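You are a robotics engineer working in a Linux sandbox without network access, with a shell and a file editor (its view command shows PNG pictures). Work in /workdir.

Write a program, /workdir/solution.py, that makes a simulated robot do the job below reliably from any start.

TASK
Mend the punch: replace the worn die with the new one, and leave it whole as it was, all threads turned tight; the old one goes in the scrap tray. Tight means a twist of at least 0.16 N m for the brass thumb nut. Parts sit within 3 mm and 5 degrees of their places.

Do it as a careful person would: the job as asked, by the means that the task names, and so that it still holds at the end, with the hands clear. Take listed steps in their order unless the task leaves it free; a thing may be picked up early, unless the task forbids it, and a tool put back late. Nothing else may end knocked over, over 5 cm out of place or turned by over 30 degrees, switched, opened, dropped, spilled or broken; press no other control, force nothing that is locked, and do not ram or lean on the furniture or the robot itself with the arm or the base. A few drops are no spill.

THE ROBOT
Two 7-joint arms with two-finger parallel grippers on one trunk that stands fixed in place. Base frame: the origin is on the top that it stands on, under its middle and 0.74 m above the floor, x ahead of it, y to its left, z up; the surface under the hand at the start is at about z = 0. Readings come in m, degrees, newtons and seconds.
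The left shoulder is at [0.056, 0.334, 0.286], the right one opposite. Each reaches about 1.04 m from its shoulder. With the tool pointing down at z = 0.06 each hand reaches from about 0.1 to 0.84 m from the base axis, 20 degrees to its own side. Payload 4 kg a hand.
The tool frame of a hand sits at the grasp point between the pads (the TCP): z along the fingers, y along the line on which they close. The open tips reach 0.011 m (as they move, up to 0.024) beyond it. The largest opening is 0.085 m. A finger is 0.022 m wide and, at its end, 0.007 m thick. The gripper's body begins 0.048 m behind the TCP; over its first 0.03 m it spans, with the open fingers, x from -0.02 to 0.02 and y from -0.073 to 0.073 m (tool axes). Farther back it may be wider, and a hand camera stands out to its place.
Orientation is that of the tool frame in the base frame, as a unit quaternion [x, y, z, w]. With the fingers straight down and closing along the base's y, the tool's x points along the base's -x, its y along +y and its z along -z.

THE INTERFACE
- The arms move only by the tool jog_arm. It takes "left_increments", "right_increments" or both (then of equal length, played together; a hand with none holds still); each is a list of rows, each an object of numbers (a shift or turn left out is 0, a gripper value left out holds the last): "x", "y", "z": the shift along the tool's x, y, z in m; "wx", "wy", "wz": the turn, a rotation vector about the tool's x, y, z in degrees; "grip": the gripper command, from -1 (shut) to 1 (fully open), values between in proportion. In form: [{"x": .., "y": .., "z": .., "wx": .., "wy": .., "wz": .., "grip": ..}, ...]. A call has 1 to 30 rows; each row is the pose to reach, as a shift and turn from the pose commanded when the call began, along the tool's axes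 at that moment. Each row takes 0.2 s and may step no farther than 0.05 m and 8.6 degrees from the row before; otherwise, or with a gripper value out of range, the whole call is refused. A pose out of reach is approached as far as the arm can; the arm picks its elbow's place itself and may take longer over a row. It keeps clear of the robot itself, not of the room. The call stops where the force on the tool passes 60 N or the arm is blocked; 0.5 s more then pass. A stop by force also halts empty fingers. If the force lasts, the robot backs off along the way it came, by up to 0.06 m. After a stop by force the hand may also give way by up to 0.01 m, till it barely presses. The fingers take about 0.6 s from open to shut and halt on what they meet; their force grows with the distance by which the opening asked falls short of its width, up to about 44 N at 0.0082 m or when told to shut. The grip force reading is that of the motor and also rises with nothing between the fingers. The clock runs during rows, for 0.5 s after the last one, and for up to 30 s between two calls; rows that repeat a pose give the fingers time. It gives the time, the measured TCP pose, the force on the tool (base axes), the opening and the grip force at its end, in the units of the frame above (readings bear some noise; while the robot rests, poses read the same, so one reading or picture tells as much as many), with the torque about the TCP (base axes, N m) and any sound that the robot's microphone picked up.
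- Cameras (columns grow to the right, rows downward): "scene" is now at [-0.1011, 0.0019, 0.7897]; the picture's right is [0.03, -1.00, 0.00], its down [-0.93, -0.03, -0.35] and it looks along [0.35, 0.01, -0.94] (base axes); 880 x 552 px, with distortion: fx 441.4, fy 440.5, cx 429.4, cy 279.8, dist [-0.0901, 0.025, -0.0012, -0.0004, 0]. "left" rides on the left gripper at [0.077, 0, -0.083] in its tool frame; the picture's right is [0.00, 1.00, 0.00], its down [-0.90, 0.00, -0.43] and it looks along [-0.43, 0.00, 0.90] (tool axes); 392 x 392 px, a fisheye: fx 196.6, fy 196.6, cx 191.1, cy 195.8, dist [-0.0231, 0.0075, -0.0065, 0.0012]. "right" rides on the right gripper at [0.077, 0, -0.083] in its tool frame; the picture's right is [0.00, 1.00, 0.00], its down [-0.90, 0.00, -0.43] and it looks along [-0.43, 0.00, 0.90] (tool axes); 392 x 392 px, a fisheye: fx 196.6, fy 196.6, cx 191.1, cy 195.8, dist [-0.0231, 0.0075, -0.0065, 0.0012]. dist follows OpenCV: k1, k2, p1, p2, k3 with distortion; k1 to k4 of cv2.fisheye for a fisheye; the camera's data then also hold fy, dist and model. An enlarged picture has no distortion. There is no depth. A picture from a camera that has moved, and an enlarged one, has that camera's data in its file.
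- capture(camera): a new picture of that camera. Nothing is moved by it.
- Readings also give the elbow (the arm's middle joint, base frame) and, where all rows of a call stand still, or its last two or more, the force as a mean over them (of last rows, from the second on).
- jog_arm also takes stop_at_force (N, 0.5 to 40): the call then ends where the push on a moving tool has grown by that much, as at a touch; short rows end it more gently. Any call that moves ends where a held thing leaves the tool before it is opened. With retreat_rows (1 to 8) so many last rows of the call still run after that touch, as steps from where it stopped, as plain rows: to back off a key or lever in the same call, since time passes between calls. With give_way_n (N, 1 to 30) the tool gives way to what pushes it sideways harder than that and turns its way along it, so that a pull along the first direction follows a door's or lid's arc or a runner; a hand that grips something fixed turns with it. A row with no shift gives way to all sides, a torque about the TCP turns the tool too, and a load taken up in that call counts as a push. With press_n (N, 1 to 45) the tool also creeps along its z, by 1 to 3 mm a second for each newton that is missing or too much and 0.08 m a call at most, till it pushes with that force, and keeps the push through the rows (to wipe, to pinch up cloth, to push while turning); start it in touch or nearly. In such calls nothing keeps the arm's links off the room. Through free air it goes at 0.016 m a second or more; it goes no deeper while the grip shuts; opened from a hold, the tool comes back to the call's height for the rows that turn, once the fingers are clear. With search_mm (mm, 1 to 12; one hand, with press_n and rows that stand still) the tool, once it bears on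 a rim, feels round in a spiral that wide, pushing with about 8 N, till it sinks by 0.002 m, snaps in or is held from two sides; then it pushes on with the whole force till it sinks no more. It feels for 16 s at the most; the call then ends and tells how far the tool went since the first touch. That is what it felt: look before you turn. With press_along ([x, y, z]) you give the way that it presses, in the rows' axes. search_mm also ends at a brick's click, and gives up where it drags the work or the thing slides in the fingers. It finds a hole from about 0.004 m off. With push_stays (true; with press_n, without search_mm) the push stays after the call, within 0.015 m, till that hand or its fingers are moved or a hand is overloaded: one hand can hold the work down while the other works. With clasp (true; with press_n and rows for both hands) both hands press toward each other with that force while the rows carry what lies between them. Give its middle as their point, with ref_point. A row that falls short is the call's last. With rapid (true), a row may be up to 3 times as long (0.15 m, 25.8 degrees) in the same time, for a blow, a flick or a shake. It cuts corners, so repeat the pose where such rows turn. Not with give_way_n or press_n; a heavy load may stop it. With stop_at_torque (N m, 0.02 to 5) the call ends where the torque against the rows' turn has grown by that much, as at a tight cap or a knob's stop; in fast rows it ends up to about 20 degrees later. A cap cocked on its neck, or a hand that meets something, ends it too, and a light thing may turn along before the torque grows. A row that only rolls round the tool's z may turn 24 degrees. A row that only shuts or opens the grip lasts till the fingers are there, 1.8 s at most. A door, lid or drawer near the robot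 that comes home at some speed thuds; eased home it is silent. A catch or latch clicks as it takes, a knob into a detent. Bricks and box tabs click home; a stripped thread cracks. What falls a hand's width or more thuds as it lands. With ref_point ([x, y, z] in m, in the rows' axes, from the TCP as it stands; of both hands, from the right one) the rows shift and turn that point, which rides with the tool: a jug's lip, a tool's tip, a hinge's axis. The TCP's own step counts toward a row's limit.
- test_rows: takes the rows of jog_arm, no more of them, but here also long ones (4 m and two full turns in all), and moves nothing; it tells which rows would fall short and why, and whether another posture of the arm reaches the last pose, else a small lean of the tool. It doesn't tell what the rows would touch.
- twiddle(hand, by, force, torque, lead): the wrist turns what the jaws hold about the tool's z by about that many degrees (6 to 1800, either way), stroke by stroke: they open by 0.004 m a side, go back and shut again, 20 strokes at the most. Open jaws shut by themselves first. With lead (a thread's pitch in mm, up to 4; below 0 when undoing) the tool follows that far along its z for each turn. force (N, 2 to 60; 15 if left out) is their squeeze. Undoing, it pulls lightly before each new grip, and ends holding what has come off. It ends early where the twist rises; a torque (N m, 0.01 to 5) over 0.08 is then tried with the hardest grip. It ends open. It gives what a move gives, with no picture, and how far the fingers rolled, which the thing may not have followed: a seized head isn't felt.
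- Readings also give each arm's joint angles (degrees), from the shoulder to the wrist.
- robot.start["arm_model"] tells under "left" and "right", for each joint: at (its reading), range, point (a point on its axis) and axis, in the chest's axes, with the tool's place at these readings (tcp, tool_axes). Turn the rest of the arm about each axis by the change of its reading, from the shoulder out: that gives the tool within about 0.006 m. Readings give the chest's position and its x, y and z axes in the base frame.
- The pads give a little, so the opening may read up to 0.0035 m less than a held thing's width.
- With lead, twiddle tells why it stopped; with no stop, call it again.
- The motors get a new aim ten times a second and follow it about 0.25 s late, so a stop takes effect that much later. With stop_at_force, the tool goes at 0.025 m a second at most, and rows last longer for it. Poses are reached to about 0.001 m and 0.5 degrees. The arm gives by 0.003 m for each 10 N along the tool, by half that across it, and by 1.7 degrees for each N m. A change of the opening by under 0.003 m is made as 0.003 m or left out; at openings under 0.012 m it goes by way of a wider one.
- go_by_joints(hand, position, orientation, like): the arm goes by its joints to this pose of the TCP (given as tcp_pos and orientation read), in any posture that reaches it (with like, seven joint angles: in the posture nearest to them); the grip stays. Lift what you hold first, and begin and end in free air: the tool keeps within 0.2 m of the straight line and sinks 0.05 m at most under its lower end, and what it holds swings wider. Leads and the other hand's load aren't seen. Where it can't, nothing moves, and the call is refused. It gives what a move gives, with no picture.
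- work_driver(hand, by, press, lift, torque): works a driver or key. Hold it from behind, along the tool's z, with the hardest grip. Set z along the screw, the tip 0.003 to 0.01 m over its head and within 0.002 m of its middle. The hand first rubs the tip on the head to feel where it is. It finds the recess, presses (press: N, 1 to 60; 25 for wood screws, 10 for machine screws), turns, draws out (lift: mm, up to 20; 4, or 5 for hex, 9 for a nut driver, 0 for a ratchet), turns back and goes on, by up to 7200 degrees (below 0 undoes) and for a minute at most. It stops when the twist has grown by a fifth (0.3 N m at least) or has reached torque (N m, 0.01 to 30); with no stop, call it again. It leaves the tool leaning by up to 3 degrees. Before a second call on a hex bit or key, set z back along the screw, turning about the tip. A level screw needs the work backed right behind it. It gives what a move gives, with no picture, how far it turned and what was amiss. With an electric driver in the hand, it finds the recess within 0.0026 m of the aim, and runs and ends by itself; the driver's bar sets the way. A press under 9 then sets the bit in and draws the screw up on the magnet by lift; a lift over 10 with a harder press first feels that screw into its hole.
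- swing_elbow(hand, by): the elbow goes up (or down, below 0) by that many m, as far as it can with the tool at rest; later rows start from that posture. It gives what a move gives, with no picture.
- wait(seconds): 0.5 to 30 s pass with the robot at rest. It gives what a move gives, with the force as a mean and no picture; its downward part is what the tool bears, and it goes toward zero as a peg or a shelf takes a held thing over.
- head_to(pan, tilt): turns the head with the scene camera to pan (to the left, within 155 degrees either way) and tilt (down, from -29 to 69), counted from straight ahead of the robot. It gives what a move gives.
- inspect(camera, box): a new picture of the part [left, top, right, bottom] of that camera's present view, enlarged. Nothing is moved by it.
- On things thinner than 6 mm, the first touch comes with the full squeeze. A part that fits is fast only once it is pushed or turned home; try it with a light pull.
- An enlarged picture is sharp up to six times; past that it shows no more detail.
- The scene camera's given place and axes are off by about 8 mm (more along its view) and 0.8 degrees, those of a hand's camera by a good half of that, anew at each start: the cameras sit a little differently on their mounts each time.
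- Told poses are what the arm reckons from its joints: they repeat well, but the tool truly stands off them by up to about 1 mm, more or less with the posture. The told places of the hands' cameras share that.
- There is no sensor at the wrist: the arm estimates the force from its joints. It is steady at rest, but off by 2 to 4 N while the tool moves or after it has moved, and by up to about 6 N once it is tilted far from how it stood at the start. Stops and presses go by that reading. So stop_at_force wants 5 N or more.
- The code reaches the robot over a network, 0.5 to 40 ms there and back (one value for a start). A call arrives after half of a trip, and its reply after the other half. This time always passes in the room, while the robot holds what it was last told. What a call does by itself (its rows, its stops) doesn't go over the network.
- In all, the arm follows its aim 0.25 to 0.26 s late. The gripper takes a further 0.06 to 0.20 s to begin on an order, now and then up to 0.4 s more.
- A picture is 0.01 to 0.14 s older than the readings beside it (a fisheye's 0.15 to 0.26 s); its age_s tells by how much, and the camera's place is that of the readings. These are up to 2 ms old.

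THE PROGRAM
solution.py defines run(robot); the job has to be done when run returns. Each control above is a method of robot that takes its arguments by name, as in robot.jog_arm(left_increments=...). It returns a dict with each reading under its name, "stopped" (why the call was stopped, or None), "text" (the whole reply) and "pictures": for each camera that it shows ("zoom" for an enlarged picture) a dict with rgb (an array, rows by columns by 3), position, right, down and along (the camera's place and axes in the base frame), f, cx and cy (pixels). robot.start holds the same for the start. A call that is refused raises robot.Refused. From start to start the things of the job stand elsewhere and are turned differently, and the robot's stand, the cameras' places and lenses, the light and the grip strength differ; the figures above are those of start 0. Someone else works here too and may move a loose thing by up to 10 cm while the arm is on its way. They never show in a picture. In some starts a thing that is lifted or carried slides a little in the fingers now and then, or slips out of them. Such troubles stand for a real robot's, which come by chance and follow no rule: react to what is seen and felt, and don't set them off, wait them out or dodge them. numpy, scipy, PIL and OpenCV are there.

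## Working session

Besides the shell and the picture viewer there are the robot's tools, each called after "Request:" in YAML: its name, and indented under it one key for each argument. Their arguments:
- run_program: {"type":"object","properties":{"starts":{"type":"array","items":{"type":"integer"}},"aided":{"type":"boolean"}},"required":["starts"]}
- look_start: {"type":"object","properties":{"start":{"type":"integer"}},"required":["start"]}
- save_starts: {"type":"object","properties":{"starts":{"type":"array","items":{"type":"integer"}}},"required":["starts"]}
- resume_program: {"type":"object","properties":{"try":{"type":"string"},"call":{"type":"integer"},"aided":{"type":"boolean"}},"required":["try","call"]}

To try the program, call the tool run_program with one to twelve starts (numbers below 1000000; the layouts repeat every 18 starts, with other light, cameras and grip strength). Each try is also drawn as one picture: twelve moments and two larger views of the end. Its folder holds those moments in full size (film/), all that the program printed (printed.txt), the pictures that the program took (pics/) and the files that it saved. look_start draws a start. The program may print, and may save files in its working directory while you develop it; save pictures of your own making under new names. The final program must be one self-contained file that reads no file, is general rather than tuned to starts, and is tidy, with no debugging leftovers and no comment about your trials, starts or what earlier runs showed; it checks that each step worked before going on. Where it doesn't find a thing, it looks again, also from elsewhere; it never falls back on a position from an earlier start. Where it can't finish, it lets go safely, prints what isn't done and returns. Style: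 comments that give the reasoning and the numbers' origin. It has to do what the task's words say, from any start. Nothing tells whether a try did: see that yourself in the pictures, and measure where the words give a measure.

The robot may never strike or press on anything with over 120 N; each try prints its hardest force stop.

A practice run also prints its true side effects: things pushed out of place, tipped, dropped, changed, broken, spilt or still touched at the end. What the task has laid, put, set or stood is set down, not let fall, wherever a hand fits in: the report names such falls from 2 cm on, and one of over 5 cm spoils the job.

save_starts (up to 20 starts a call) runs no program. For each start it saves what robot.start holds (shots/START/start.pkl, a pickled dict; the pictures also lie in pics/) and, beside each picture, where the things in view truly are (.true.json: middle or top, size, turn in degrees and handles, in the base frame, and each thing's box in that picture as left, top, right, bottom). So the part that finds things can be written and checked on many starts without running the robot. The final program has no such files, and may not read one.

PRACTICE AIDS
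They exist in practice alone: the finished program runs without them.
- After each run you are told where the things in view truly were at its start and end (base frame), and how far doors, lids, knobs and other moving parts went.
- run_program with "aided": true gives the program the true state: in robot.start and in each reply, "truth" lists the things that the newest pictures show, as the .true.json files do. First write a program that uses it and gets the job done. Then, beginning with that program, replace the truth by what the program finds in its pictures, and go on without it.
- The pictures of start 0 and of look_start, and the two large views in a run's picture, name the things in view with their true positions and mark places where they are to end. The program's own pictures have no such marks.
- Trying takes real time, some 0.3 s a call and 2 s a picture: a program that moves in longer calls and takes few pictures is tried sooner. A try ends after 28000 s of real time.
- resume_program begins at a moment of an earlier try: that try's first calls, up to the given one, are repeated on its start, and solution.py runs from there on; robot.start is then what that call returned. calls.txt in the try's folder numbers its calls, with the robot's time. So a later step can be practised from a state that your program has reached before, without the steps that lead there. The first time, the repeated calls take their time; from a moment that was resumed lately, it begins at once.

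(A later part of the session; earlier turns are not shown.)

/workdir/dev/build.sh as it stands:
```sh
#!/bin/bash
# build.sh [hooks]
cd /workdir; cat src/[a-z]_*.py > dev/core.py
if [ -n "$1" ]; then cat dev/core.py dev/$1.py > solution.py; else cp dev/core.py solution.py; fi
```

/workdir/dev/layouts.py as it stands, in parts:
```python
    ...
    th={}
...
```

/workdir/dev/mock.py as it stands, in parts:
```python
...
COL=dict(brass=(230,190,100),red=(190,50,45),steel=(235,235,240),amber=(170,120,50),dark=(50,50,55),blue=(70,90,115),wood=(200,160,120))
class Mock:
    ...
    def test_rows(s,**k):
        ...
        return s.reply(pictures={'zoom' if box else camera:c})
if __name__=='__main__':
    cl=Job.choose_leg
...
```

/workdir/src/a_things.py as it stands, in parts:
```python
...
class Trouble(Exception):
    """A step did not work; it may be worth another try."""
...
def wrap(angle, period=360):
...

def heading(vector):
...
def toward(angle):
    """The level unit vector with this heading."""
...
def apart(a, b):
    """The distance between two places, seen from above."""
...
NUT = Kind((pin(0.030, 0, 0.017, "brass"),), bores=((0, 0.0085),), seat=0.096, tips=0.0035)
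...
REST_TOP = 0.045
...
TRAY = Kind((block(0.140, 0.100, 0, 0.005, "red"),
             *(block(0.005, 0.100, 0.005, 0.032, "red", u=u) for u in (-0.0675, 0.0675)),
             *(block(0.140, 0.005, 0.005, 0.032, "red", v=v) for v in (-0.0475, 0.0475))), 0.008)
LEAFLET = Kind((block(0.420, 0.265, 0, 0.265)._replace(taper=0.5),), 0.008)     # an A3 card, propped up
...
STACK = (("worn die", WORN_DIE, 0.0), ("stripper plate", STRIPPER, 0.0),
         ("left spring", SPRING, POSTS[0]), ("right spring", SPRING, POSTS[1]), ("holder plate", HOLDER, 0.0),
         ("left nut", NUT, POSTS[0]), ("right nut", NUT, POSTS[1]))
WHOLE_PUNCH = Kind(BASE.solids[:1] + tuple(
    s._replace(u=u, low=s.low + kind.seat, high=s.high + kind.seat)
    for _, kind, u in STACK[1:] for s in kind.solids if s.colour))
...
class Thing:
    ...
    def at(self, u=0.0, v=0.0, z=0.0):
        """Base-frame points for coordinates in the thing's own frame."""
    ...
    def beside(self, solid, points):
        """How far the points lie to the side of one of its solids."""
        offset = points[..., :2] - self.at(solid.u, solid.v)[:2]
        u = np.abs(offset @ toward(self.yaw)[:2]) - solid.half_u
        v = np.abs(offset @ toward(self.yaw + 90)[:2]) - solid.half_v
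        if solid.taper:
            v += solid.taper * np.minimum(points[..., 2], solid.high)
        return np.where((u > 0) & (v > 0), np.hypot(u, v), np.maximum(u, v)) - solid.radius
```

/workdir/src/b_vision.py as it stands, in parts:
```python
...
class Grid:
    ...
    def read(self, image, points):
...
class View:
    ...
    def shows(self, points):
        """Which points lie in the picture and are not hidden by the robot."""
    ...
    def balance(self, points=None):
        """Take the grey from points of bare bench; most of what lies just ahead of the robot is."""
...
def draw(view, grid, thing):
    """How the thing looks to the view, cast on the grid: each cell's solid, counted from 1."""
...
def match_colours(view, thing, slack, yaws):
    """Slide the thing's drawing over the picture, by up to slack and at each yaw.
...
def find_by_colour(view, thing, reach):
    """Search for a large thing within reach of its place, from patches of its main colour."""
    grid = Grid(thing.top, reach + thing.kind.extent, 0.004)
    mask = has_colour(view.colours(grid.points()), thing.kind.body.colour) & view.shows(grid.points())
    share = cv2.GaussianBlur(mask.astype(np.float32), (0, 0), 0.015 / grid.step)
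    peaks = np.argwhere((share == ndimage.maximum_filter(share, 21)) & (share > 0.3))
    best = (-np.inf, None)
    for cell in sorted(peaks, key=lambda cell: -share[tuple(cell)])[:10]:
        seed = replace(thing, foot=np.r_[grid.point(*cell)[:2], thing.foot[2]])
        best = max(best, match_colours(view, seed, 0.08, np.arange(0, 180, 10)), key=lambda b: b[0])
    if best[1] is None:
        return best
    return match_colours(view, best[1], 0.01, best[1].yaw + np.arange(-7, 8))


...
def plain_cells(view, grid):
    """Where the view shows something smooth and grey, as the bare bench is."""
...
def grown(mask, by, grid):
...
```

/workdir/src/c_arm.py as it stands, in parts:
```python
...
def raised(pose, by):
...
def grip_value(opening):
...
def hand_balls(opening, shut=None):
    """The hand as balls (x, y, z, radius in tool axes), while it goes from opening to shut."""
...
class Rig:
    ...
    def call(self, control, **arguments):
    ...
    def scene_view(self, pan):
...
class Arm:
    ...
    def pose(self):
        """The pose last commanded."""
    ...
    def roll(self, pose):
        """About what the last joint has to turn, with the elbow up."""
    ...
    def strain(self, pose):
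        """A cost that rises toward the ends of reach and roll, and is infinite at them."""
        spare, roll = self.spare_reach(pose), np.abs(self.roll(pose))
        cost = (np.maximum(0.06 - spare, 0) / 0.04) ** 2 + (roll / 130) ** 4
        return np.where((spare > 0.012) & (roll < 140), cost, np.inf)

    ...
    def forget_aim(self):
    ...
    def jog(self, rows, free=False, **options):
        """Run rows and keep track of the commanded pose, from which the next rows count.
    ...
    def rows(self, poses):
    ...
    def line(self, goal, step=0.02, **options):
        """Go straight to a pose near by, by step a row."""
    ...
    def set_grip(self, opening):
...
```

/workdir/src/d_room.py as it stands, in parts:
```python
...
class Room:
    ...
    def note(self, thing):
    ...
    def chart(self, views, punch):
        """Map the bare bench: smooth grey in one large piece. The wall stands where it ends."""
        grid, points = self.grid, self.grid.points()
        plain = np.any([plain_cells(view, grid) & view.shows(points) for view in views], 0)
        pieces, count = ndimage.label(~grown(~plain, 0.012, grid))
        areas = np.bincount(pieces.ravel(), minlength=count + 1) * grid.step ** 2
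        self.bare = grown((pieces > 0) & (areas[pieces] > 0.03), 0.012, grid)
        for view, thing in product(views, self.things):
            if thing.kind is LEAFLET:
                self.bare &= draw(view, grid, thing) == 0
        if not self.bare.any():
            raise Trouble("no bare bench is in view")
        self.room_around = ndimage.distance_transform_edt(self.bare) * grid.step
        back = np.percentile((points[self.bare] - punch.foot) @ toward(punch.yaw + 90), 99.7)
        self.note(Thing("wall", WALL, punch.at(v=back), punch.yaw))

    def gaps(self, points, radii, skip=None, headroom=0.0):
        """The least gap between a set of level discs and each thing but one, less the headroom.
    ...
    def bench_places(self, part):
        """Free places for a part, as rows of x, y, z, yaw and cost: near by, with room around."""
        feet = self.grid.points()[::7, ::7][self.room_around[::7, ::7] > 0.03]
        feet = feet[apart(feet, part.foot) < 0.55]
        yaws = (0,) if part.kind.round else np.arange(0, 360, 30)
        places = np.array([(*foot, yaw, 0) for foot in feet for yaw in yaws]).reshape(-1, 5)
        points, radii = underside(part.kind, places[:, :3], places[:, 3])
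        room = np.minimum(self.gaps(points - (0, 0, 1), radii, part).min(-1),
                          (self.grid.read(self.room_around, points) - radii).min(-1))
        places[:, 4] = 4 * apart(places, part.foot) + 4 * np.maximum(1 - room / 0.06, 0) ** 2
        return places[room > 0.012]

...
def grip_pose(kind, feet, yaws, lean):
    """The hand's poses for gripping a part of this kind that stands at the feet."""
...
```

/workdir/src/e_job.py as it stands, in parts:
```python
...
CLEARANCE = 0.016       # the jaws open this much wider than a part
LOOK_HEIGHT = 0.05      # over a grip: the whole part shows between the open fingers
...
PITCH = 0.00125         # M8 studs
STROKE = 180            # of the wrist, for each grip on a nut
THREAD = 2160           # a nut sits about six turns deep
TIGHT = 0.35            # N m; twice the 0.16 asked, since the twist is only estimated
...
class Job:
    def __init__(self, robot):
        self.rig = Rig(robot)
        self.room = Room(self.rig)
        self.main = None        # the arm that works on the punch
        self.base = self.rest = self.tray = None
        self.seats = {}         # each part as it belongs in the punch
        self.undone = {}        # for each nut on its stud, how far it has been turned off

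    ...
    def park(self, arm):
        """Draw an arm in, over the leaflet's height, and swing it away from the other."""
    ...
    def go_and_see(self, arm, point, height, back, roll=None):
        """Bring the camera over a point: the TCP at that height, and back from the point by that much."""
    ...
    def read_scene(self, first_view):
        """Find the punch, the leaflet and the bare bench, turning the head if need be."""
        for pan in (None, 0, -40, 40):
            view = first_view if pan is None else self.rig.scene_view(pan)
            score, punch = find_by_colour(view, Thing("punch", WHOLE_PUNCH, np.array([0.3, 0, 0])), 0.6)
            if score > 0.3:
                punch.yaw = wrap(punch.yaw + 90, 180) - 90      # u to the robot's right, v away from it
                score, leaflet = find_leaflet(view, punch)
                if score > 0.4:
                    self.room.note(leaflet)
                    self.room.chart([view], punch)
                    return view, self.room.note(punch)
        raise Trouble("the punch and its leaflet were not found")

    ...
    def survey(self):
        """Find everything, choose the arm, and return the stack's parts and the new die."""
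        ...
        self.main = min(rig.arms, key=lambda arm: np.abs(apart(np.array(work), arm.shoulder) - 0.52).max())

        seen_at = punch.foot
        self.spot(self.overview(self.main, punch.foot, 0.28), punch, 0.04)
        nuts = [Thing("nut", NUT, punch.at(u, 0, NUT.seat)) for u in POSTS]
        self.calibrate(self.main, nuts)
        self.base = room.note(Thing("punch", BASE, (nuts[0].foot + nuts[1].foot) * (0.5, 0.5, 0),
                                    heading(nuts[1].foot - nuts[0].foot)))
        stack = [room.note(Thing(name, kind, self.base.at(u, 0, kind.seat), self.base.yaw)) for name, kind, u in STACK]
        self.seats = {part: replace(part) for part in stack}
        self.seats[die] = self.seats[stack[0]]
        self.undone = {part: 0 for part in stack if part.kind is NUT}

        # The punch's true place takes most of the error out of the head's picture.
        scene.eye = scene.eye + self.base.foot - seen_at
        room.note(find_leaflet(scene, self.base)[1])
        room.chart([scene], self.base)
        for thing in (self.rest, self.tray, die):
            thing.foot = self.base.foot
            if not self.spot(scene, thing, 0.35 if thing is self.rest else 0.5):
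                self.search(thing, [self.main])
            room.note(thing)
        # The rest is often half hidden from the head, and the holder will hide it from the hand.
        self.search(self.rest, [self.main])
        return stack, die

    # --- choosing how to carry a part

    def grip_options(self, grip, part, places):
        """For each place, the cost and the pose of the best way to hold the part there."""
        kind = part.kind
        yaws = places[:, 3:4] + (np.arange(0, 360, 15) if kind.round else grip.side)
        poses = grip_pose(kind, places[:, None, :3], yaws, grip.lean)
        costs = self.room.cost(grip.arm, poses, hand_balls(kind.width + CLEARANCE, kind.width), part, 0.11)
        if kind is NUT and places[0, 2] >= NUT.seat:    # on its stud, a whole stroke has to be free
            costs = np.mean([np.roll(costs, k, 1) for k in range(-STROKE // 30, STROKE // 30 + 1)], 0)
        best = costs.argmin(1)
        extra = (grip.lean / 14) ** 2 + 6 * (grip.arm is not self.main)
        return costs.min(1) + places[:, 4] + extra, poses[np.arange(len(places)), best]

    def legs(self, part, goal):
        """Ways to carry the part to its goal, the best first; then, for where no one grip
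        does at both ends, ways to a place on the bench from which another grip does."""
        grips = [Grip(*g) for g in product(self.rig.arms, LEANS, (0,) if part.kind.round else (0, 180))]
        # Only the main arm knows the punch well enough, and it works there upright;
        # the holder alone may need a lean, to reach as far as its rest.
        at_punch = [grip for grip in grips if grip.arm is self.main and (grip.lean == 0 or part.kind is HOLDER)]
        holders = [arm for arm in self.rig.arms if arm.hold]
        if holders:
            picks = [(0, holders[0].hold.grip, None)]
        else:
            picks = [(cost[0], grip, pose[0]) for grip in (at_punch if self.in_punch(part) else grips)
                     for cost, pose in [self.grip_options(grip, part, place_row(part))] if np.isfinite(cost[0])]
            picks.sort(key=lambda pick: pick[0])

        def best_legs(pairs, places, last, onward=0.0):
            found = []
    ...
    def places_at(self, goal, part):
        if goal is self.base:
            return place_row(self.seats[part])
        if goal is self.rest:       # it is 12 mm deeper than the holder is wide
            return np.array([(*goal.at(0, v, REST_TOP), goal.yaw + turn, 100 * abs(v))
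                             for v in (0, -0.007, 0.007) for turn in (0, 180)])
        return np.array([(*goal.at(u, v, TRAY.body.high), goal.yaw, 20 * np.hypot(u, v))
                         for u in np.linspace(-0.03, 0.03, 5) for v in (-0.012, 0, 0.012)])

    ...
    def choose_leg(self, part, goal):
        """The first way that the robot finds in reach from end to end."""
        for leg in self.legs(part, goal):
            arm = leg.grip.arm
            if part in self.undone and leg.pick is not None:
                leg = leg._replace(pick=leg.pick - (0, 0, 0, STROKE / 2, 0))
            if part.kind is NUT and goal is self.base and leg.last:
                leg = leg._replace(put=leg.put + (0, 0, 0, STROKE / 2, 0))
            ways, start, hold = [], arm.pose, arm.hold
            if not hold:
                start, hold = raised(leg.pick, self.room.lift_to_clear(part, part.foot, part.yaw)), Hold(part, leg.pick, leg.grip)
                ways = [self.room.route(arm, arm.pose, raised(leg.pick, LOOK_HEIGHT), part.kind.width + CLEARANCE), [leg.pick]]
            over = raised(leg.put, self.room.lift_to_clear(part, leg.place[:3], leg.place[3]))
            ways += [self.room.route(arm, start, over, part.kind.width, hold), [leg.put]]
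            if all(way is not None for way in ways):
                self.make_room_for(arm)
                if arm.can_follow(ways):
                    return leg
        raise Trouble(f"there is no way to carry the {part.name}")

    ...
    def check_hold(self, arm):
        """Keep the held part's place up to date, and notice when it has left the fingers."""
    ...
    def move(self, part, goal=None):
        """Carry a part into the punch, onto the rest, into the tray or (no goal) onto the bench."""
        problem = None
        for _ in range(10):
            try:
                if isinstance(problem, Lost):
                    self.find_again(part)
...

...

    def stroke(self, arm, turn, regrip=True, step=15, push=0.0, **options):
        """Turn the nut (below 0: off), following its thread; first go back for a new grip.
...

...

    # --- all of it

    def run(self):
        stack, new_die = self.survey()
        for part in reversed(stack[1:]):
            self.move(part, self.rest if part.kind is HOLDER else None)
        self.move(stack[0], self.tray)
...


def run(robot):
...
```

```bash
cd /workdir && python3 - <<'E'
p='/workdir/src/b_vision.py'; s=open(p).read()
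s=s.replace("match_colours(view, seed, 0.08, np.arange(0, 180, 10))","match_colours(view, seed, 0.08, thing.yaw + np.arange(-90, 90, 10))")
open(p,'w').write(s)
p='/workdir/src/e_job.py'; s=open(p).read()
s=s.replace('''            score, punch = find_by_colour(view, Thing("punch", WHOLE_PUNCH, np.array([0.3, 0, 0])), 0.6)
''','''            # Of its two ways round, take the one with u to the robot's right and v away from it.
            score, punch = find_by_colour(view, Thing("punch", WHOLE_PUNCH, np.array([0.3, 0, 0]), -90), 0.6)
''').replace('''                punch.yaw = wrap(punch.yaw + 90, 180) - 90      # u to the robot's right, v away from it
''','')
open(p,'w').write(s)
E
dev/build.sh; export OMP_NUM_THREADS=1 OPENBLAS_NUM_THREADS=1; (python3 dev/mock.py 0 1 2 3 4 5 6 7 8 > /tmp/a.txt 2>&1 & python3 dev/mock.py 9 10 11 12 13 14 15 16 17 > /tmp/b.txt 2>&1; wait); cat /tmp/a.txt /tmp/b.txt | uniq | cut -c1-260
```

```text
0  nut r0(0.26,0.22)  nut r0(0.36,0.22)  hol r10(-0.27,0.08)  spr r0(0.28,0.30)  spr r0(0.37,0.30)  str r0(0.51,0.17)  die r0(0.29,0.06)>-10  die r-17(0.64,0.18)* | sim 838 calls 385 pics 46 cpu 16
1  nut r0(0.24,0.20)  nut r0(0.26,0.28)  hol r0(-0.27,0.08)  spr r0(0.35,0.20)  spr r0(0.35,0.31)  str r0(0.28,0.37)  die r0(0.29,0.07)>-17  die r-17(0.43,0.18)* | sim 825 calls 381 pics 46 cpu 19
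2  nut r0(0.38,0.22)  nut r0(0.37,0.31)  hol r10(-0.27,0.08)  spr r0(0.41,0.35)  spr r0(-0.17,0.01)there is no way to carry the stripper plate; trying again
there is no way to carry the stripper plate; trying again
TROUBLE the stripper plate could not be moved
 | sim 358 calls 156 pics 18 cpu 9
3  nut r0(-0.21,0.21)  nut r0(-0.25,-0.03)  hol r0(-0.27,0.08)  spr r0(-0.22,0.29)  spr r0(-0.29,0.19)there is no way to carry the stripper plate; trying again
there is no way to carry the stripper plate; trying again
TROUBLE the stripper plate could not be moved
 | sim 331 calls 149 pics 18 cpu 7
4  nut r0(0.19,0.19)  nut r0(0.21,0.29)there is no way to carry the holder plate; trying again
there is no way to carry the holder plate; trying again
TROUBLE the holder plate could not be moved
 | sim 269 calls 109 pics 12 cpu 7
5  nut l0(-0.22,-0.16)  nut l0(-0.28,0.22)there is no way to carry the holder plate; trying again
there is no way to carry the holder plate; trying again
TROUBLE the holder plate could not be moved
 | sim 261 calls 107 pics 12 cpu 7
6  nut r0(0.38,0.28)  nut r0(-0.18,0.00)  hol r10(-0.27,0.08)  spr r0(0.36,0.37)  spr r0(0.33,0.23)there is no way to carry the stripper plate; trying again
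there is no way to carry the stripper plate; trying again
TROUBLE the stripper plate could not be moved
 | sim 343 calls 152 pics 18 cpu 8
7  nut r0(0.36,0.21)  nut r0(0.43,0.15)there is no way to carry the holder plate; trying again
there is no way to carry the holder plate; trying again
TROUBLE the holder plate could not be moved
 | sim 276 calls 110 pics 12 cpu 7
8  nut r0(0.31,0.21)  nut r0(0.34,0.29)  hol r10(-0.27,0.08)  spr r0(0.40,0.20)  spr r0(0.46,0.14)  str r0(0.54,0.09)  die r0(0.29,0.06)>-10 | sim 790 calls 365 pics 44 cpu 11
9  nut r0(0.29,0.21)  nut r0(0.29,0.29)  hol r10(-0.27,0.08)  spr r0(0.37,0.22)  spr r0(0.45,0.15)  str r0(0.53,0.10)  die r0(0.29,0.08) | sim 786 calls 365 pics 44 cpu 12
10  nut r0(0.38,0.21)  nut r0(-0.25,-0.18)there is no way to carry the holder plate; trying again
there is no way to carry the holder plate; trying again
TROUBLE the holder plate could not be moved
 | sim 269 calls 108 pics 12 cpu 7
11  nut r0(0.40,0.19)  nut r0(-0.19,-0.01)  hol r17(-0.27,0.08)  spr r0(0.39,0.29)  spr r0(-0.16,0.14)  str r0(0.51,0.15)  die r0(0.29,0.06)>-10 | sim 797 calls 368 pics 44 cpu 13
12  nut r0(0.23,0.21)  nut r0(0.25,0.30)  hol r10(-0.27,0.08)  spr r0(0.33,0.25)  spr r0(0.33,0.34)  str r0(0.39,0.25)  die r0(0.28,0.06)>-17 | sim 788 calls 367 pics 44 cpu 12
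13  nut r0(0.26,0.18)  nut r0(0.28,0.27)  hol r10(-0.27,0.08)  spr r0(0.35,0.20)  spr r0(0.26,0.35)  str r0(0.37,0.31)  die r0(0.17,0.04)the tray has been moved; trying again
  die r0(0.15,0.05)  die r-24(0.43,0.16)* | sim 819 calls 383 pics 47 cpu 15
14  nut r0(0.38,0.21)there is no way to carry the left nut; trying again
there is no way to carry the left nut; trying again
TROUBLE the left nut could not be moved
 | sim 161 calls 69 pics 10 cpu 6
15  nut l0(-0.31,0.22)  nut l0(-0.40,0.20)  hol l0(-0.27,0.08)  spr l0(-0.29,0.30)  spr l0(-0.38,0.28)there is no way to carry the stripper plate; trying again
there is no way to carry the stripper plate; trying again
TROUBLE the stripper plate could not be moved
 | sim 350 calls 162 pics 21 cpu 9
16  nut r0(0.22,0.21)  nut r0(0.20,0.31)  hol r17(-0.27,0.08)  spr r0(0.33,0.21)  spr r0(0.29,0.29)  str r0(0.43,0.16)  die r0(0.29,0.06) | sim 770 calls 360 pics 44 cpu 12
17  nut l0(0.18,0.14)  nut l0(-0.41,0.23)  hol l0(-0.27,0.08)  spr l0(-0.39,0.29)there is no way to carry the left spring; trying again
there is no way to carry the left spring; trying again
TROUBLE the left spring could not be moved
 | sim 315 calls 138 pics 16 cpu 8
```

```bash
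cd /workdir && cat > dev/maps.py <<'E'
from mock import *
def picture(j,extra=()):
    g=j.room.grid; b=j.base
    U,V=np.meshgrid(np.arange(-0.6,0.62,0.002),np.arange(0.48,-0.27,-0.002)); P=b.at(U,V)
    im=np.zeros((*U.shape,3),np.uint8); im[g.read(j.room.bare,P)]=(170,170,170)
    d=apart(P,j.main.shoulder); im[(d<0.255)|(d>0.70),0]//=2
    for t in j.room.things:
        for so in t.kind.solids: im[(t.beside(so,P)<0)&((t.beside(so,P)>-0.004)|(t.kind.extent<.15))]=COL.get(so.colour,(90,0,120))
    return im
if __name__=='__main__':
    tiles=[]
    for n in map(int,sys.argv[1:]):
        j=Job(Mock(n))
        with contextlib.redirect_stdout(io.StringIO()):
            try: j.run()
            except Trouble as e: pass
        im=picture(j); cv2.putText(im,str(n),(2,22),0,0.8,(255,255,0)); tiles.append(im)
    cv2.imwrite('/tmp/m.png',np.vstack([np.hstack(tiles[i:i+3]) for i in range(0,len(tiles),3)])[:,:,::-1])
E
python3 dev/maps.py 0 2 3 4 5 7 14 15 17
```

```text
(no output)
```

View /tmp/m.png

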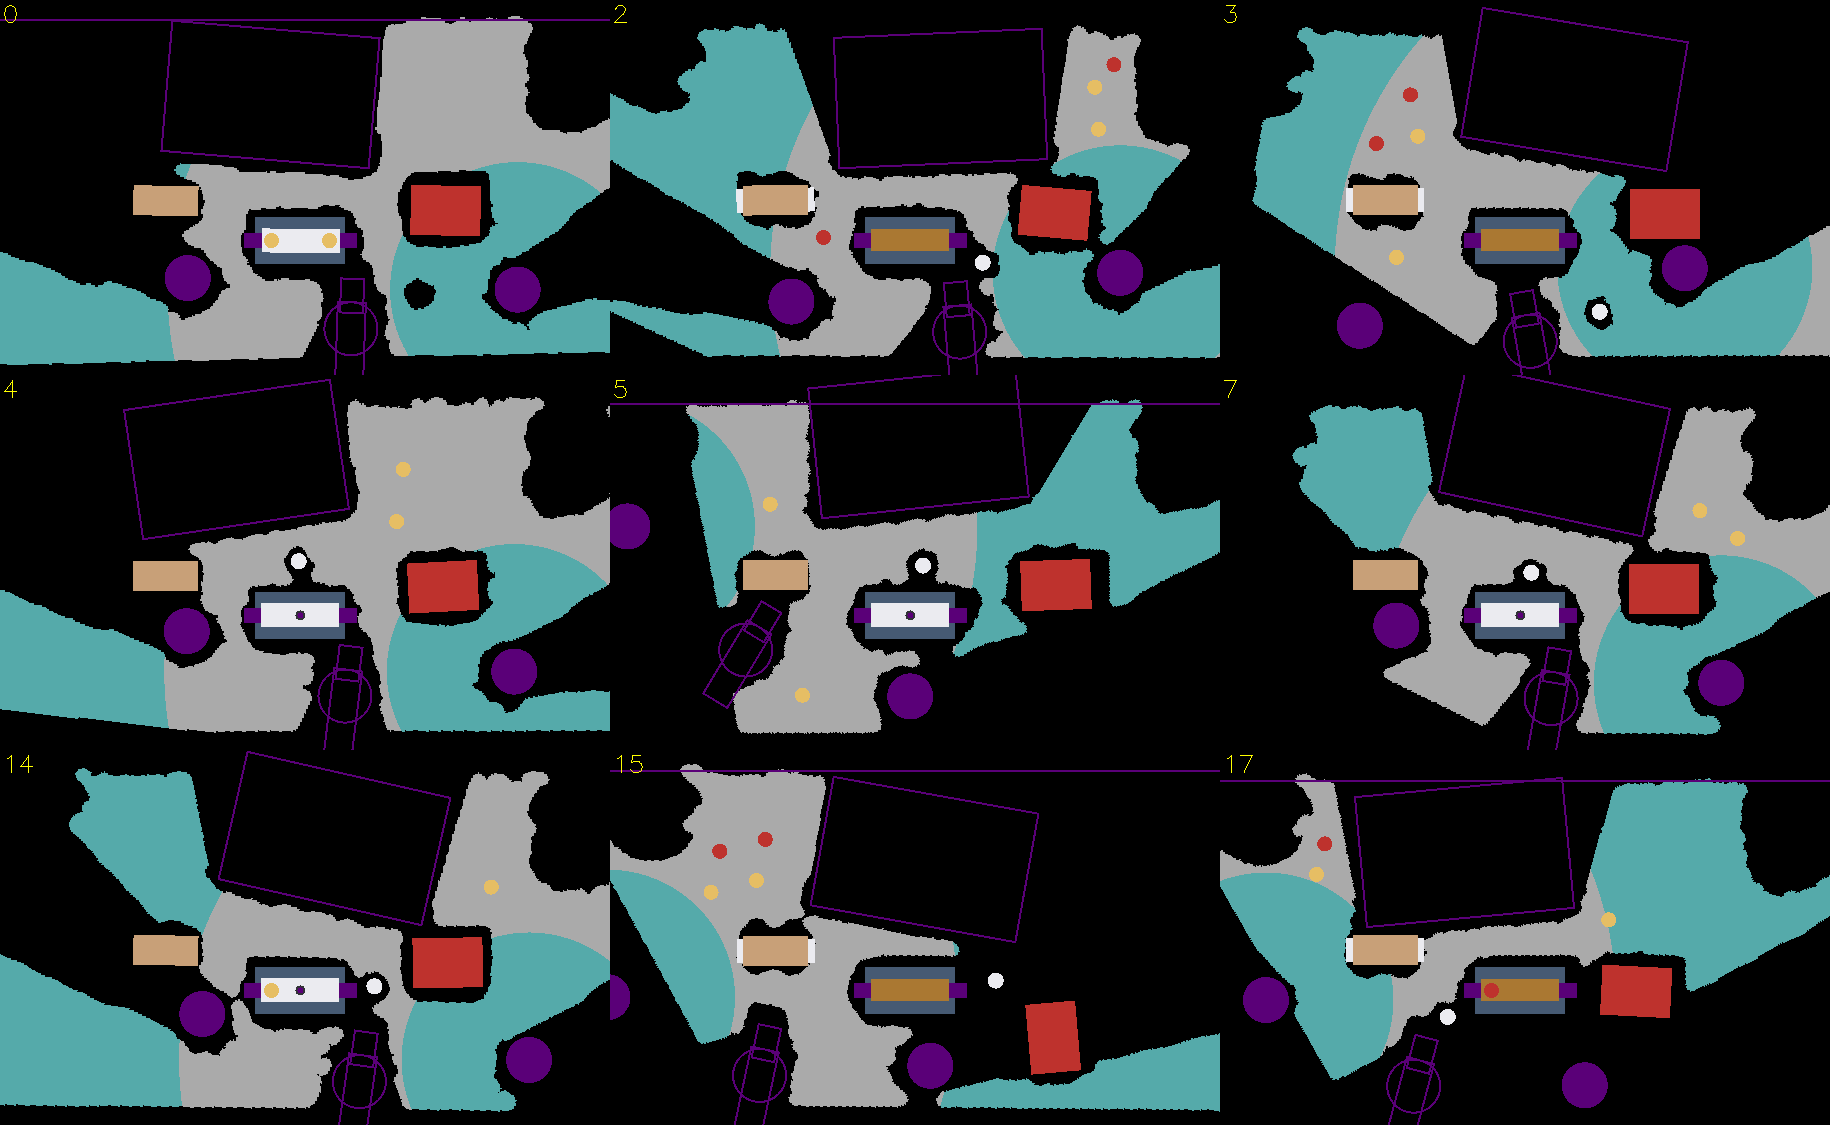

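```bash
cd /workdir && python3 - <<'E'
p='/workdir/src/d_room.py'; s=open(p).read()
old=s[s.index('''        """Map the bare bench'''):s.index("        for view, thing in product(views")]
s=s.replace(old,'''        """Map the bare bench: smooth grey in large pieces round the punch. The wall stands where it ends."""
        grid, points = self.grid, self.grid.points()
        plain = np.zeros(grid.shape, bool)
        for view in views:
            hidden = np.any([draw(view, grid, thing) for thing in self.things if thing.kind is LEAFLET], 0)
            plain |= plain_cells(view, grid) & view.shows(points) & ~hidden
        pieces, count = ndimage.label(~grown(~plain, 0.012, grid))
        near = np.bincount(pieces[apart(points, punch.foot) < 0.47], minlength=count + 1) * grid.step ** 2
        self.bare = grown((pieces > 0) & (near[pieces] > 0.004), 0.012, grid) & (apart(points, punch.foot) < 0.7)
''')
old=s[s.index("        for view, thing in product(views"):s.index("        if not self.bare.any()")]
s=s.replace(old,'')
s=s.replace("[::7, ::7][self.room_around[::7, ::7] > 0.03]","[::5, ::5][self.room_around[::5, ::5] > 0.02]")
old=s[s.index("        room = np.minimum(self.gaps(points - (0, 0, 1)"):s.index("        places[:, 4] = 4 *")]
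s=s.replace(old,'''        # The bare patch already stops about 10 mm short of things, at their shadows.
        room = np.minimum(self.gaps(points - (0, 0, 1), radii, part).min(-1),
                          (self.grid.read(self.room_around, points) - radii).min(-1) + 0.01)
''')
s=s.replace("v += solid","v += solid")
open(p,'w').write(s)
p='/workdir/src/a_things.py'; s=open(p).read()
s=s.replace("np.minimum(points[..., 2], solid.high)","np.clip(points[..., 2], 0, solid.high)")
open(p,'w').write(s)
p='/workdir/src/c_arm.py'; s=open(p).read()
s=s.replace("(roll < 140)","(roll < 152)")
open(p,'w').write(s)

p='/workdir/src/e_job.py'; s=open(p).read()
old=s[s.index("        if goal is self.rest: "):s.index("        return np.array([(*goal.at(u, v, TRAY")]
s=s.replace(old,'''        if goal is self.rest:       # askew by up to 45 degrees, the holder still lies safe on both blocks
            return np.array([(*goal.at(0, v, REST_TOP), goal.yaw + turn + skew, 70 * abs(v) + abs(skew) / 40)
                             for v in (0, -0.007, 0.007) for turn in (0, 180) for skew in range(-45, 46, 15)])
''')
old=s[s.index("        stack = [room.note("):s.index("        self.seats = {")]
s=s.replace(old,'''        stack = [room.note(Thing(name, kind, self.base.at(u, 0, kind.seat), self.base.yaw)) for name, kind, u in STACK]
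''')
s=s.replace('''    # --- choosing how to carry a part
''','''    # --- choosing how to carry a part

    def share_out_bench(self, stack, new_die):
        """Room on the bench is scarce. Keep some for the parts that need it last but are
        hardest to place: a die that changes hands on its way, and the long stripper plate."""
        room = self.room
        room.things = [thing for thing in room.things if thing not in stack]
        for part, goal in ((new_die, self.base), (stack[0], self.tray), (stack[1], None)):
            leg = next(self.legs(room.note(part), goal), None)
            if leg and leg.place[2] == 0:
                room.note(Thing(f"room for the {part.name}", part.kind, leg.place[:3], leg.place[3]))
        for part in stack:
            room.note(part)

    def free_sweep(self, arm, nut):
        """The range of yaws (first, last) through which the hand can best turn a nut on its stud."""
        yaws = np.arange(0, 360, ROLL_STEP)
        costs = self.room.cost(arm, grip_pose(NUT, self.seats[nut].foot, yaws, 0),
                               hand_balls(NUT.width + CLEARANCE, NUT.width), nut, 0.06)
        options = [(np.roll(costs, -first)[:count + 1].mean() - count / 4, yaws[first], yaws[first] + count * ROLL_STEP)
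                   for first in range(len(yaws)) for count in range(90 // ROLL_STEP, 180 // ROLL_STEP + 1)]
        return min(options)
''')
old=s[s.index("        yaws = places[:, 3:4] + (np.arange(0, 360, 15)"):s.index("        best = costs.argmin(1)")]
s=s.replace(old,'''        if kind is NUT and places[0, 2] >= NUT.seat:    # on its stud: at the start of a stroke, off or on
            cost, first, last = self.free_sweep(grip.arm, part)
            return np.array([cost]), grip_pose(NUT, places[:, :3], [first if part in self.undone else last], 0)
        yaws = places[:, 3:4] + (np.arange(0, 360, 15) if kind.round else grip.side)
        poses = grip_pose(kind, places[:, None, :3], yaws, grip.lean)
        costs = self.room.cost(grip.arm, poses, hand_balls(kind.width + CLEARANCE, kind.width), part, 0.11)
''')
old=s[s.index("            if part in self.undone and leg.pick is not None:"):s.index("            ways, start, hold = [], arm.pose")]
s=s.replace(old,'')
s=s.replace("STROKE = 180            # of the wrist, for each grip on a nut\n","ROLL_STEP = 15          # degrees a row; a faster roll throws the elbow about\n")
old=s[s.index("    def stroke("):s.index("    # --- all of it")]
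s=s.replace(old,'''    def stroke(self, arm, turn, regrip, push=0.0, **options):
        """Turn the nut (below 0: off), following its thread; first go back for a new grip."""
        shares = np.linspace(0, 1, abs(turn) // ROLL_STEP + 1)[1:]
        if regrip:
            arm.jog([{"grip": grip_value(NUT.width + 0.008)}] + [{"wz": float(-turn * t)} for t in shares]
                    + [{"wz": float(-turn), "grip": -1}])
        done = arm.jog([{"wz": float(turn * t), "z": float(turn * t / 360 * PITCH + push)} for t in shares], **options)
        self.check_hold(arm)
        return done

    def unscrew(self, arm, nut):
        """Turn the gripped nut till a light pull brings it away."""
        _, first, last = self.free_sweep(arm, nut)
        regrip = False
        while self.undone[nut] < 2 * THREAD:
            if self.undone[nut] >= THREAD - 180:
                # Held by the thread, 6 mm stretch the arm by 20 N.
                before = arm.read("force")[2]
                arm.jog([{"z": -0.003}] + [{"z": -0.006}] * 3)
                self.check_hold(arm)
                if before - arm.read("force")[2] < 9:
                    return
                arm.jog([{"z": 0.003}, {"z": 0.006}])
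            self.stroke(arm, first - last, regrip)
            self.undone[nut] += last - first
            regrip = True
        raise Trouble(f"the {nut.name} does not come off")

    def screw_on(self, arm, nut):
        """Run the nut, which rests on its stud, down and turn it tight."""
        _, first, last = self.free_sweep(arm, nut)
        self.undone[nut] = THREAD
        for count in range((THREAD + 720) // (last - first)):
            # The first stroke presses by 1.5 mm (5 N), so that the thread takes.
            if not self.stroke(arm, last - first, count > 0, push=0.0015 * (count == 0), stop_at_torque=0.4):
                break
            self.undone[nut] = max(self.undone[nut] - (last - first), 0)
        # A fast stop lets the nut spring back, so the last turn is a slow one.
        arm.hold = None
        arm.set_grip(NUT.width + 0.008)
        arm.line(grip_pose(NUT, self.seats[nut].foot, (first + last) / 2, 0))
        reply = self.rig.call("twiddle", hand=arm.side, by=90, lead=PITCH * 1000, torque=TIGHT)
        arm.forget_aim()
        arm.set_grip(NUT.width + CLEARANCE)
        arm.line(raised(arm.pose, LOOK_HEIGHT))
        if not reply["stopped"]:
            raise Trouble(f"the {nut.name} does not get tight")

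''')
s=s.replace('''        problem = None
        for _ in range(10):''','''        self.room.things = [thing for thing in self.room.things if thing.name != f"room for the {part.name}"]
        problem = None
        for _ in range(10):''')
s=s.replace('''        stack, new_die = self.survey()
''','''        stack, new_die = self.survey()
        self.share_out_bench(stack, new_die)
''')
open(p,'w').write(s)
E
cat > dev/probe.py <<'E'


def run(robot):
    import sys
    sys.stdout=open('log.txt','w',buffering=1)
    np.set_printoptions(precision=3,suppress=True,linewidth=200)
    j=Job(robot); rig=j.rig
    _,punch=j.read_scene(rig.view(robot.start["pictures"]["scene"]).balance())
    for arm in rig.arms:
        j.park(arm); print(arm.side,arm.pose,arm.read('joint angles'),rig.readings['time_s'])
    rig.scene_view(0)
    L,R=rig.arms
    j.go_and_see(R,np.array([0.2,0.15,0]),0.22,0.0,0)
    def ok(p,away):
        w=np.linspace(R.pose,np.r_[p[:3]+away*0.1,R.pose[3]+wrap(p[3]-R.pose[3]),0],3)[1:]
        t=robot.test_rows(right_increments=R.rows(list(w)+[p]))['text']
        return 'fall short' not in t,t
    for name,c,away in (('ped -y',np.array([.06,.33,0]),toward(-90.)),('ped +x',np.array([.06,.33,0]),toward(-10.)),('mast +x',np.zeros(3),toward(0.)),('mast +y',np.array([0.04,0,0]),toward(80.))):
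        for z in (0.03,0.12):
            out=[]
            for rel,nm in ((180,'cam'),(90,'side'),(270,'side2'),(0,'back')):
                yaw=heading(away)+rel
                if abs(wrap(yaw-85))>160: continue
                lo,hi=0.05,0.25; why=''
                for _ in range(6):
                    d=(lo+hi)/2; g,t=ok(np.r_[c+away*d+(0,0,z),yaw,0],away)
                    if g: hi=d
                    else: lo=d; why=t
                out.append('%s %.3f'%(nm,hi))
            print(name,z,out,why[-150:])
E
dev/build.sh probe; export OMP_NUM_THREADS=1 OPENBLAS_NUM_THREADS=1; (python3 dev/mock.py 0 1 2 3 4 5 6 7 8 > /tmp/a.txt 2>&1 & python3 dev/mock.py 9 10 11 12 13 14 15 16 17 > /tmp/b.txt 2>&1; wait); cat /tmp/a.txt /tmp/b.txt | uniq | cut -c1-260
```

```text
0  nut r0(-0.03,-0.14)  nut r0(-0.11,-0.18)  hol r10(-0.27,0.08)  spr r0(0.25,0.20)  spr r0(-0.13,0.09)  str r0(0.33,0.27)  die r0(0.29,0.06)>-10  die r-17(0.15,0.05)* | sim 774 calls 375 pics 46 cpu 16
1  nut r0(-0.01,0.12)  nut r0(-0.17,-0.06)  hol r0(-0.27,0.08)  spr r0(-0.10,0.12)  spr r0(-0.17,-0.15)  str r0(0.26,0.26)  die r0(0.29,0.07)>-17  die r-17(0.11,0.11)* | sim 769 calls 373 pics 46 cpu 15
2  nut r0(-0.06,-0.15)  nut r0(-0.15,0.06)  hol r10(-0.27,0.08)  spr r0(0.15,0.07)  spr r0(-0.10,-0.20)  str r0(0.38,0.25)  die r0(0.26,0.06)>-10  die r-10(0.00,-0.11)* | sim 779 calls 375 pics 46 cpu 14
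3  nut r0(-0.08,0.12)  nut r0(-0.17,-0.06)  hol r0(-0.27,0.08)  spr r0(-0.12,-0.13)  spr r0(-0.20,0.19)  str r0(-0.26,0.27)  die r0(0.27,0.05)>-24  die r-17(0.03,0.11)* | sim 765 calls 371 pics 46 cpu 14
4  nut r0(0.12,0.11)  nut r0(-0.07,-0.14)there is no way to carry the holder plate; trying again
there is no way to carry the holder plate; trying again
TROUBLE the holder plate could not be moved
 | sim 265 calls 108 pics 12 cpu 8
5  nut l0(0.11,0.13)  nut l0(-0.17,-0.07)there is no way to carry the holder plate; trying again
there is no way to carry the holder plate; trying again
TROUBLE the holder plate could not be moved
 | sim 258 calls 106 pics 12 cpu 7
6  nut r0(0.11,0.12)  nut r0(-0.01,-0.14)  hol r10(-0.27,0.08)  spr r0(0.04,0.11)  spr r0(-0.17,0.00)  str r0(0.37,0.27)  die r0(0.26,0.06)>-10 | sim 748 calls 360 pics 44 cpu 13
7  nut r0(0.14,0.10)  nut r0(-0.09,0.12)there is no way to carry the holder plate; trying again
there is no way to carry the holder plate; trying again
TROUBLE the holder plate could not be moved
 | sim 267 calls 108 pics 12 cpu 8
8  nut r0(-0.05,-0.15)  nut r0(-0.14,0.10)  hol r10(-0.27,0.08)  spr r0(0.15,0.13)  spr r0(0.03,0.13)  str r0(0.36,0.25)  die r0(0.29,0.06)>-10 | sim 745 calls 359 pics 44 cpu 13
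9  nut r0(0.05,0.13)  nut r0(-0.07,-0.15)  hol r10(-0.27,0.08)  spr r0(-0.06,0.12)  spr r0(-0.13,0.12)  str r0(0.33,0.25)  die r0(0.29,0.08) | sim 746 calls 359 pics 44 cpu 13
10  nut r0(-0.06,-0.14)  nut r0(-0.15,-0.17)there is no way to carry the holder plate; trying again
there is no way to carry the holder plate; trying again
TROUBLE the holder plate could not be moved
 | sim 268 calls 108 pics 12 cpu 8
11  nut r0(0.15,0.07)  nut r0(-0.04,-0.17)  hol r17(-0.27,0.08)  spr r0(-0.18,-0.01)  spr r0(-0.14,0.09)  str r0(0.42,0.19)  die r0(0.29,0.06)>-10 | sim 748 calls 360 pics 44 cpu 13
12  nut r0(0.04,0.13)  nut r0(-0.03,-0.14)  hol r10(-0.27,0.08)  spr r0(0.14,0.10)  spr r0(-0.04,0.14)  str r0(0.29,0.26)  die r0(0.28,0.06)>-17 | sim 742 calls 358 pics 44 cpu 13
13  nut r0(-0.05,-0.14)  nut r0(-0.14,0.11)  hol r10(-0.27,0.08)  spr r0(-0.00,0.13)  spr r0(0.25,0.17)  str r0(0.36,0.20)  die r0(0.17,0.04)the tray has been moved; trying again
  die r0(0.15,0.05)  die r-24(0.30,0.11)* | sim 773 calls 376 pics 47 cpu 15
14  nut r0(-0.03,-0.14)there is no way to carry the left nut; trying again
there is no way to carry the left nut; trying again
TROUBLE the left nut could not be moved
 | sim 156 calls 68 pics 10 cpu 6
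15  nut l0(-0.14,-0.11)  nut l0(-0.18,-0.02)  hol l0(-0.27,0.08)  spr l0(-0.14,-0.18)  spr l0(-0.30,0.20)  str l0(-0.40,0.24)  die l0(-0.14,0.09)*  die l0(-0.14,0.09)*  die l0(-0.14,0.09)*  die l0(-0.14,0.09)*  die l0(-0.14,0.09)*  die l0(-0.14,0.09)*  die l0(
 | sim 513 calls 314 pics 43 cpu 23
16  nut r0(0.09,0.12)  nut r0(-0.01,-0.14)  hol r17(-0.27,0.08)  spr r0(0.16,0.15)  spr r0(-0.02,0.11)  str r0(0.27,0.24)  die r0(0.29,0.06) | sim 747 calls 359 pics 44 cpu 13
17  nut l0(-0.03,-0.14)  nut l0(-0.09,-0.19)  hol l0(-0.27,0.08)  spr l0(0.13,0.11)  spr l0(-0.14,0.07)  str l0(-0.44,0.23)  die l0(0.22,-0.00)>10  die l-10(-0.19,-0.00)* | sim 764 calls 373 pics 46 cpu 15Traceback (most recent call last):
  File "<stdin>", line 63, in <module>
ValueError: substring not found
```

Request:
run_program:
  starts: [7]
  aided: true

```text
start 7: the program ran to its end; ended at 26 s after 155 calls; force stops 0; side effects: none; picture: runs/014_start7/film.png
truly, at the start (base frame, m): new die middle [0.213, 0.085, 0.01], turned 53.0 degrees; yellow stripper plate middle [0.123, 0.089, 0.042], turned -80.0 degrees; red urethane spring middle [0.113, 0.146, 0.063], turned -80.0 degrees; red urethane spring middle [0.133, 0.032, 0.063], turned -80.0 degrees; punch holder plate middle [0.123, 0.089, 0.082], turned -80.0 degrees; brass thumb nut middle [0.113, 0.146, 0.104], turned -80.0 degrees; brass thumb nut middle [0.133, 0.032, 0.104], turned -80.0 degrees; scrap tray top [0.231, -0.187, 0.005], turned -80.0 degrees; leaflet middle [0.424, 0.084, 0.133], turned -92.0 degrees; red scrap tray middle [0.231, -0.187, 0.016], turned -80.0 degrees; safety goggles middle [0.371, 0.659, 0.037], turned -95.0 degrees
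truly, at the end (base frame, m): new die middle [0.213, 0.085, 0.01], turned 53.0 degrees; yellow stripper plate middle [0.123, 0.089, 0.042], turned -80.0 degrees; red urethane spring middle [0.113, 0.146, 0.063], turned -80.0 degrees; red urethane spring middle [0.133, 0.032, 0.063], turned -80.0 degrees; punch holder plate middle [0.123, 0.089, 0.082], turned -80.0 degrees; brass thumb nut middle [0.113, 0.146, 0.104], turned -80.0 degrees; brass thumb nut middle [0.133, 0.032, 0.104], turned -80.0 degrees; scrap tray top [0.231, -0.187, 0.005], turned -80.0 degrees; leaflet middle [0.424, 0.084, 0.133], turned -92.0 degrees; red scrap tray middle [0.231, -0.187, 0.016], turned -80.0 degrees; safety goggles middle [0.371, 0.659, 0.037], turned -95.0 degrees
```

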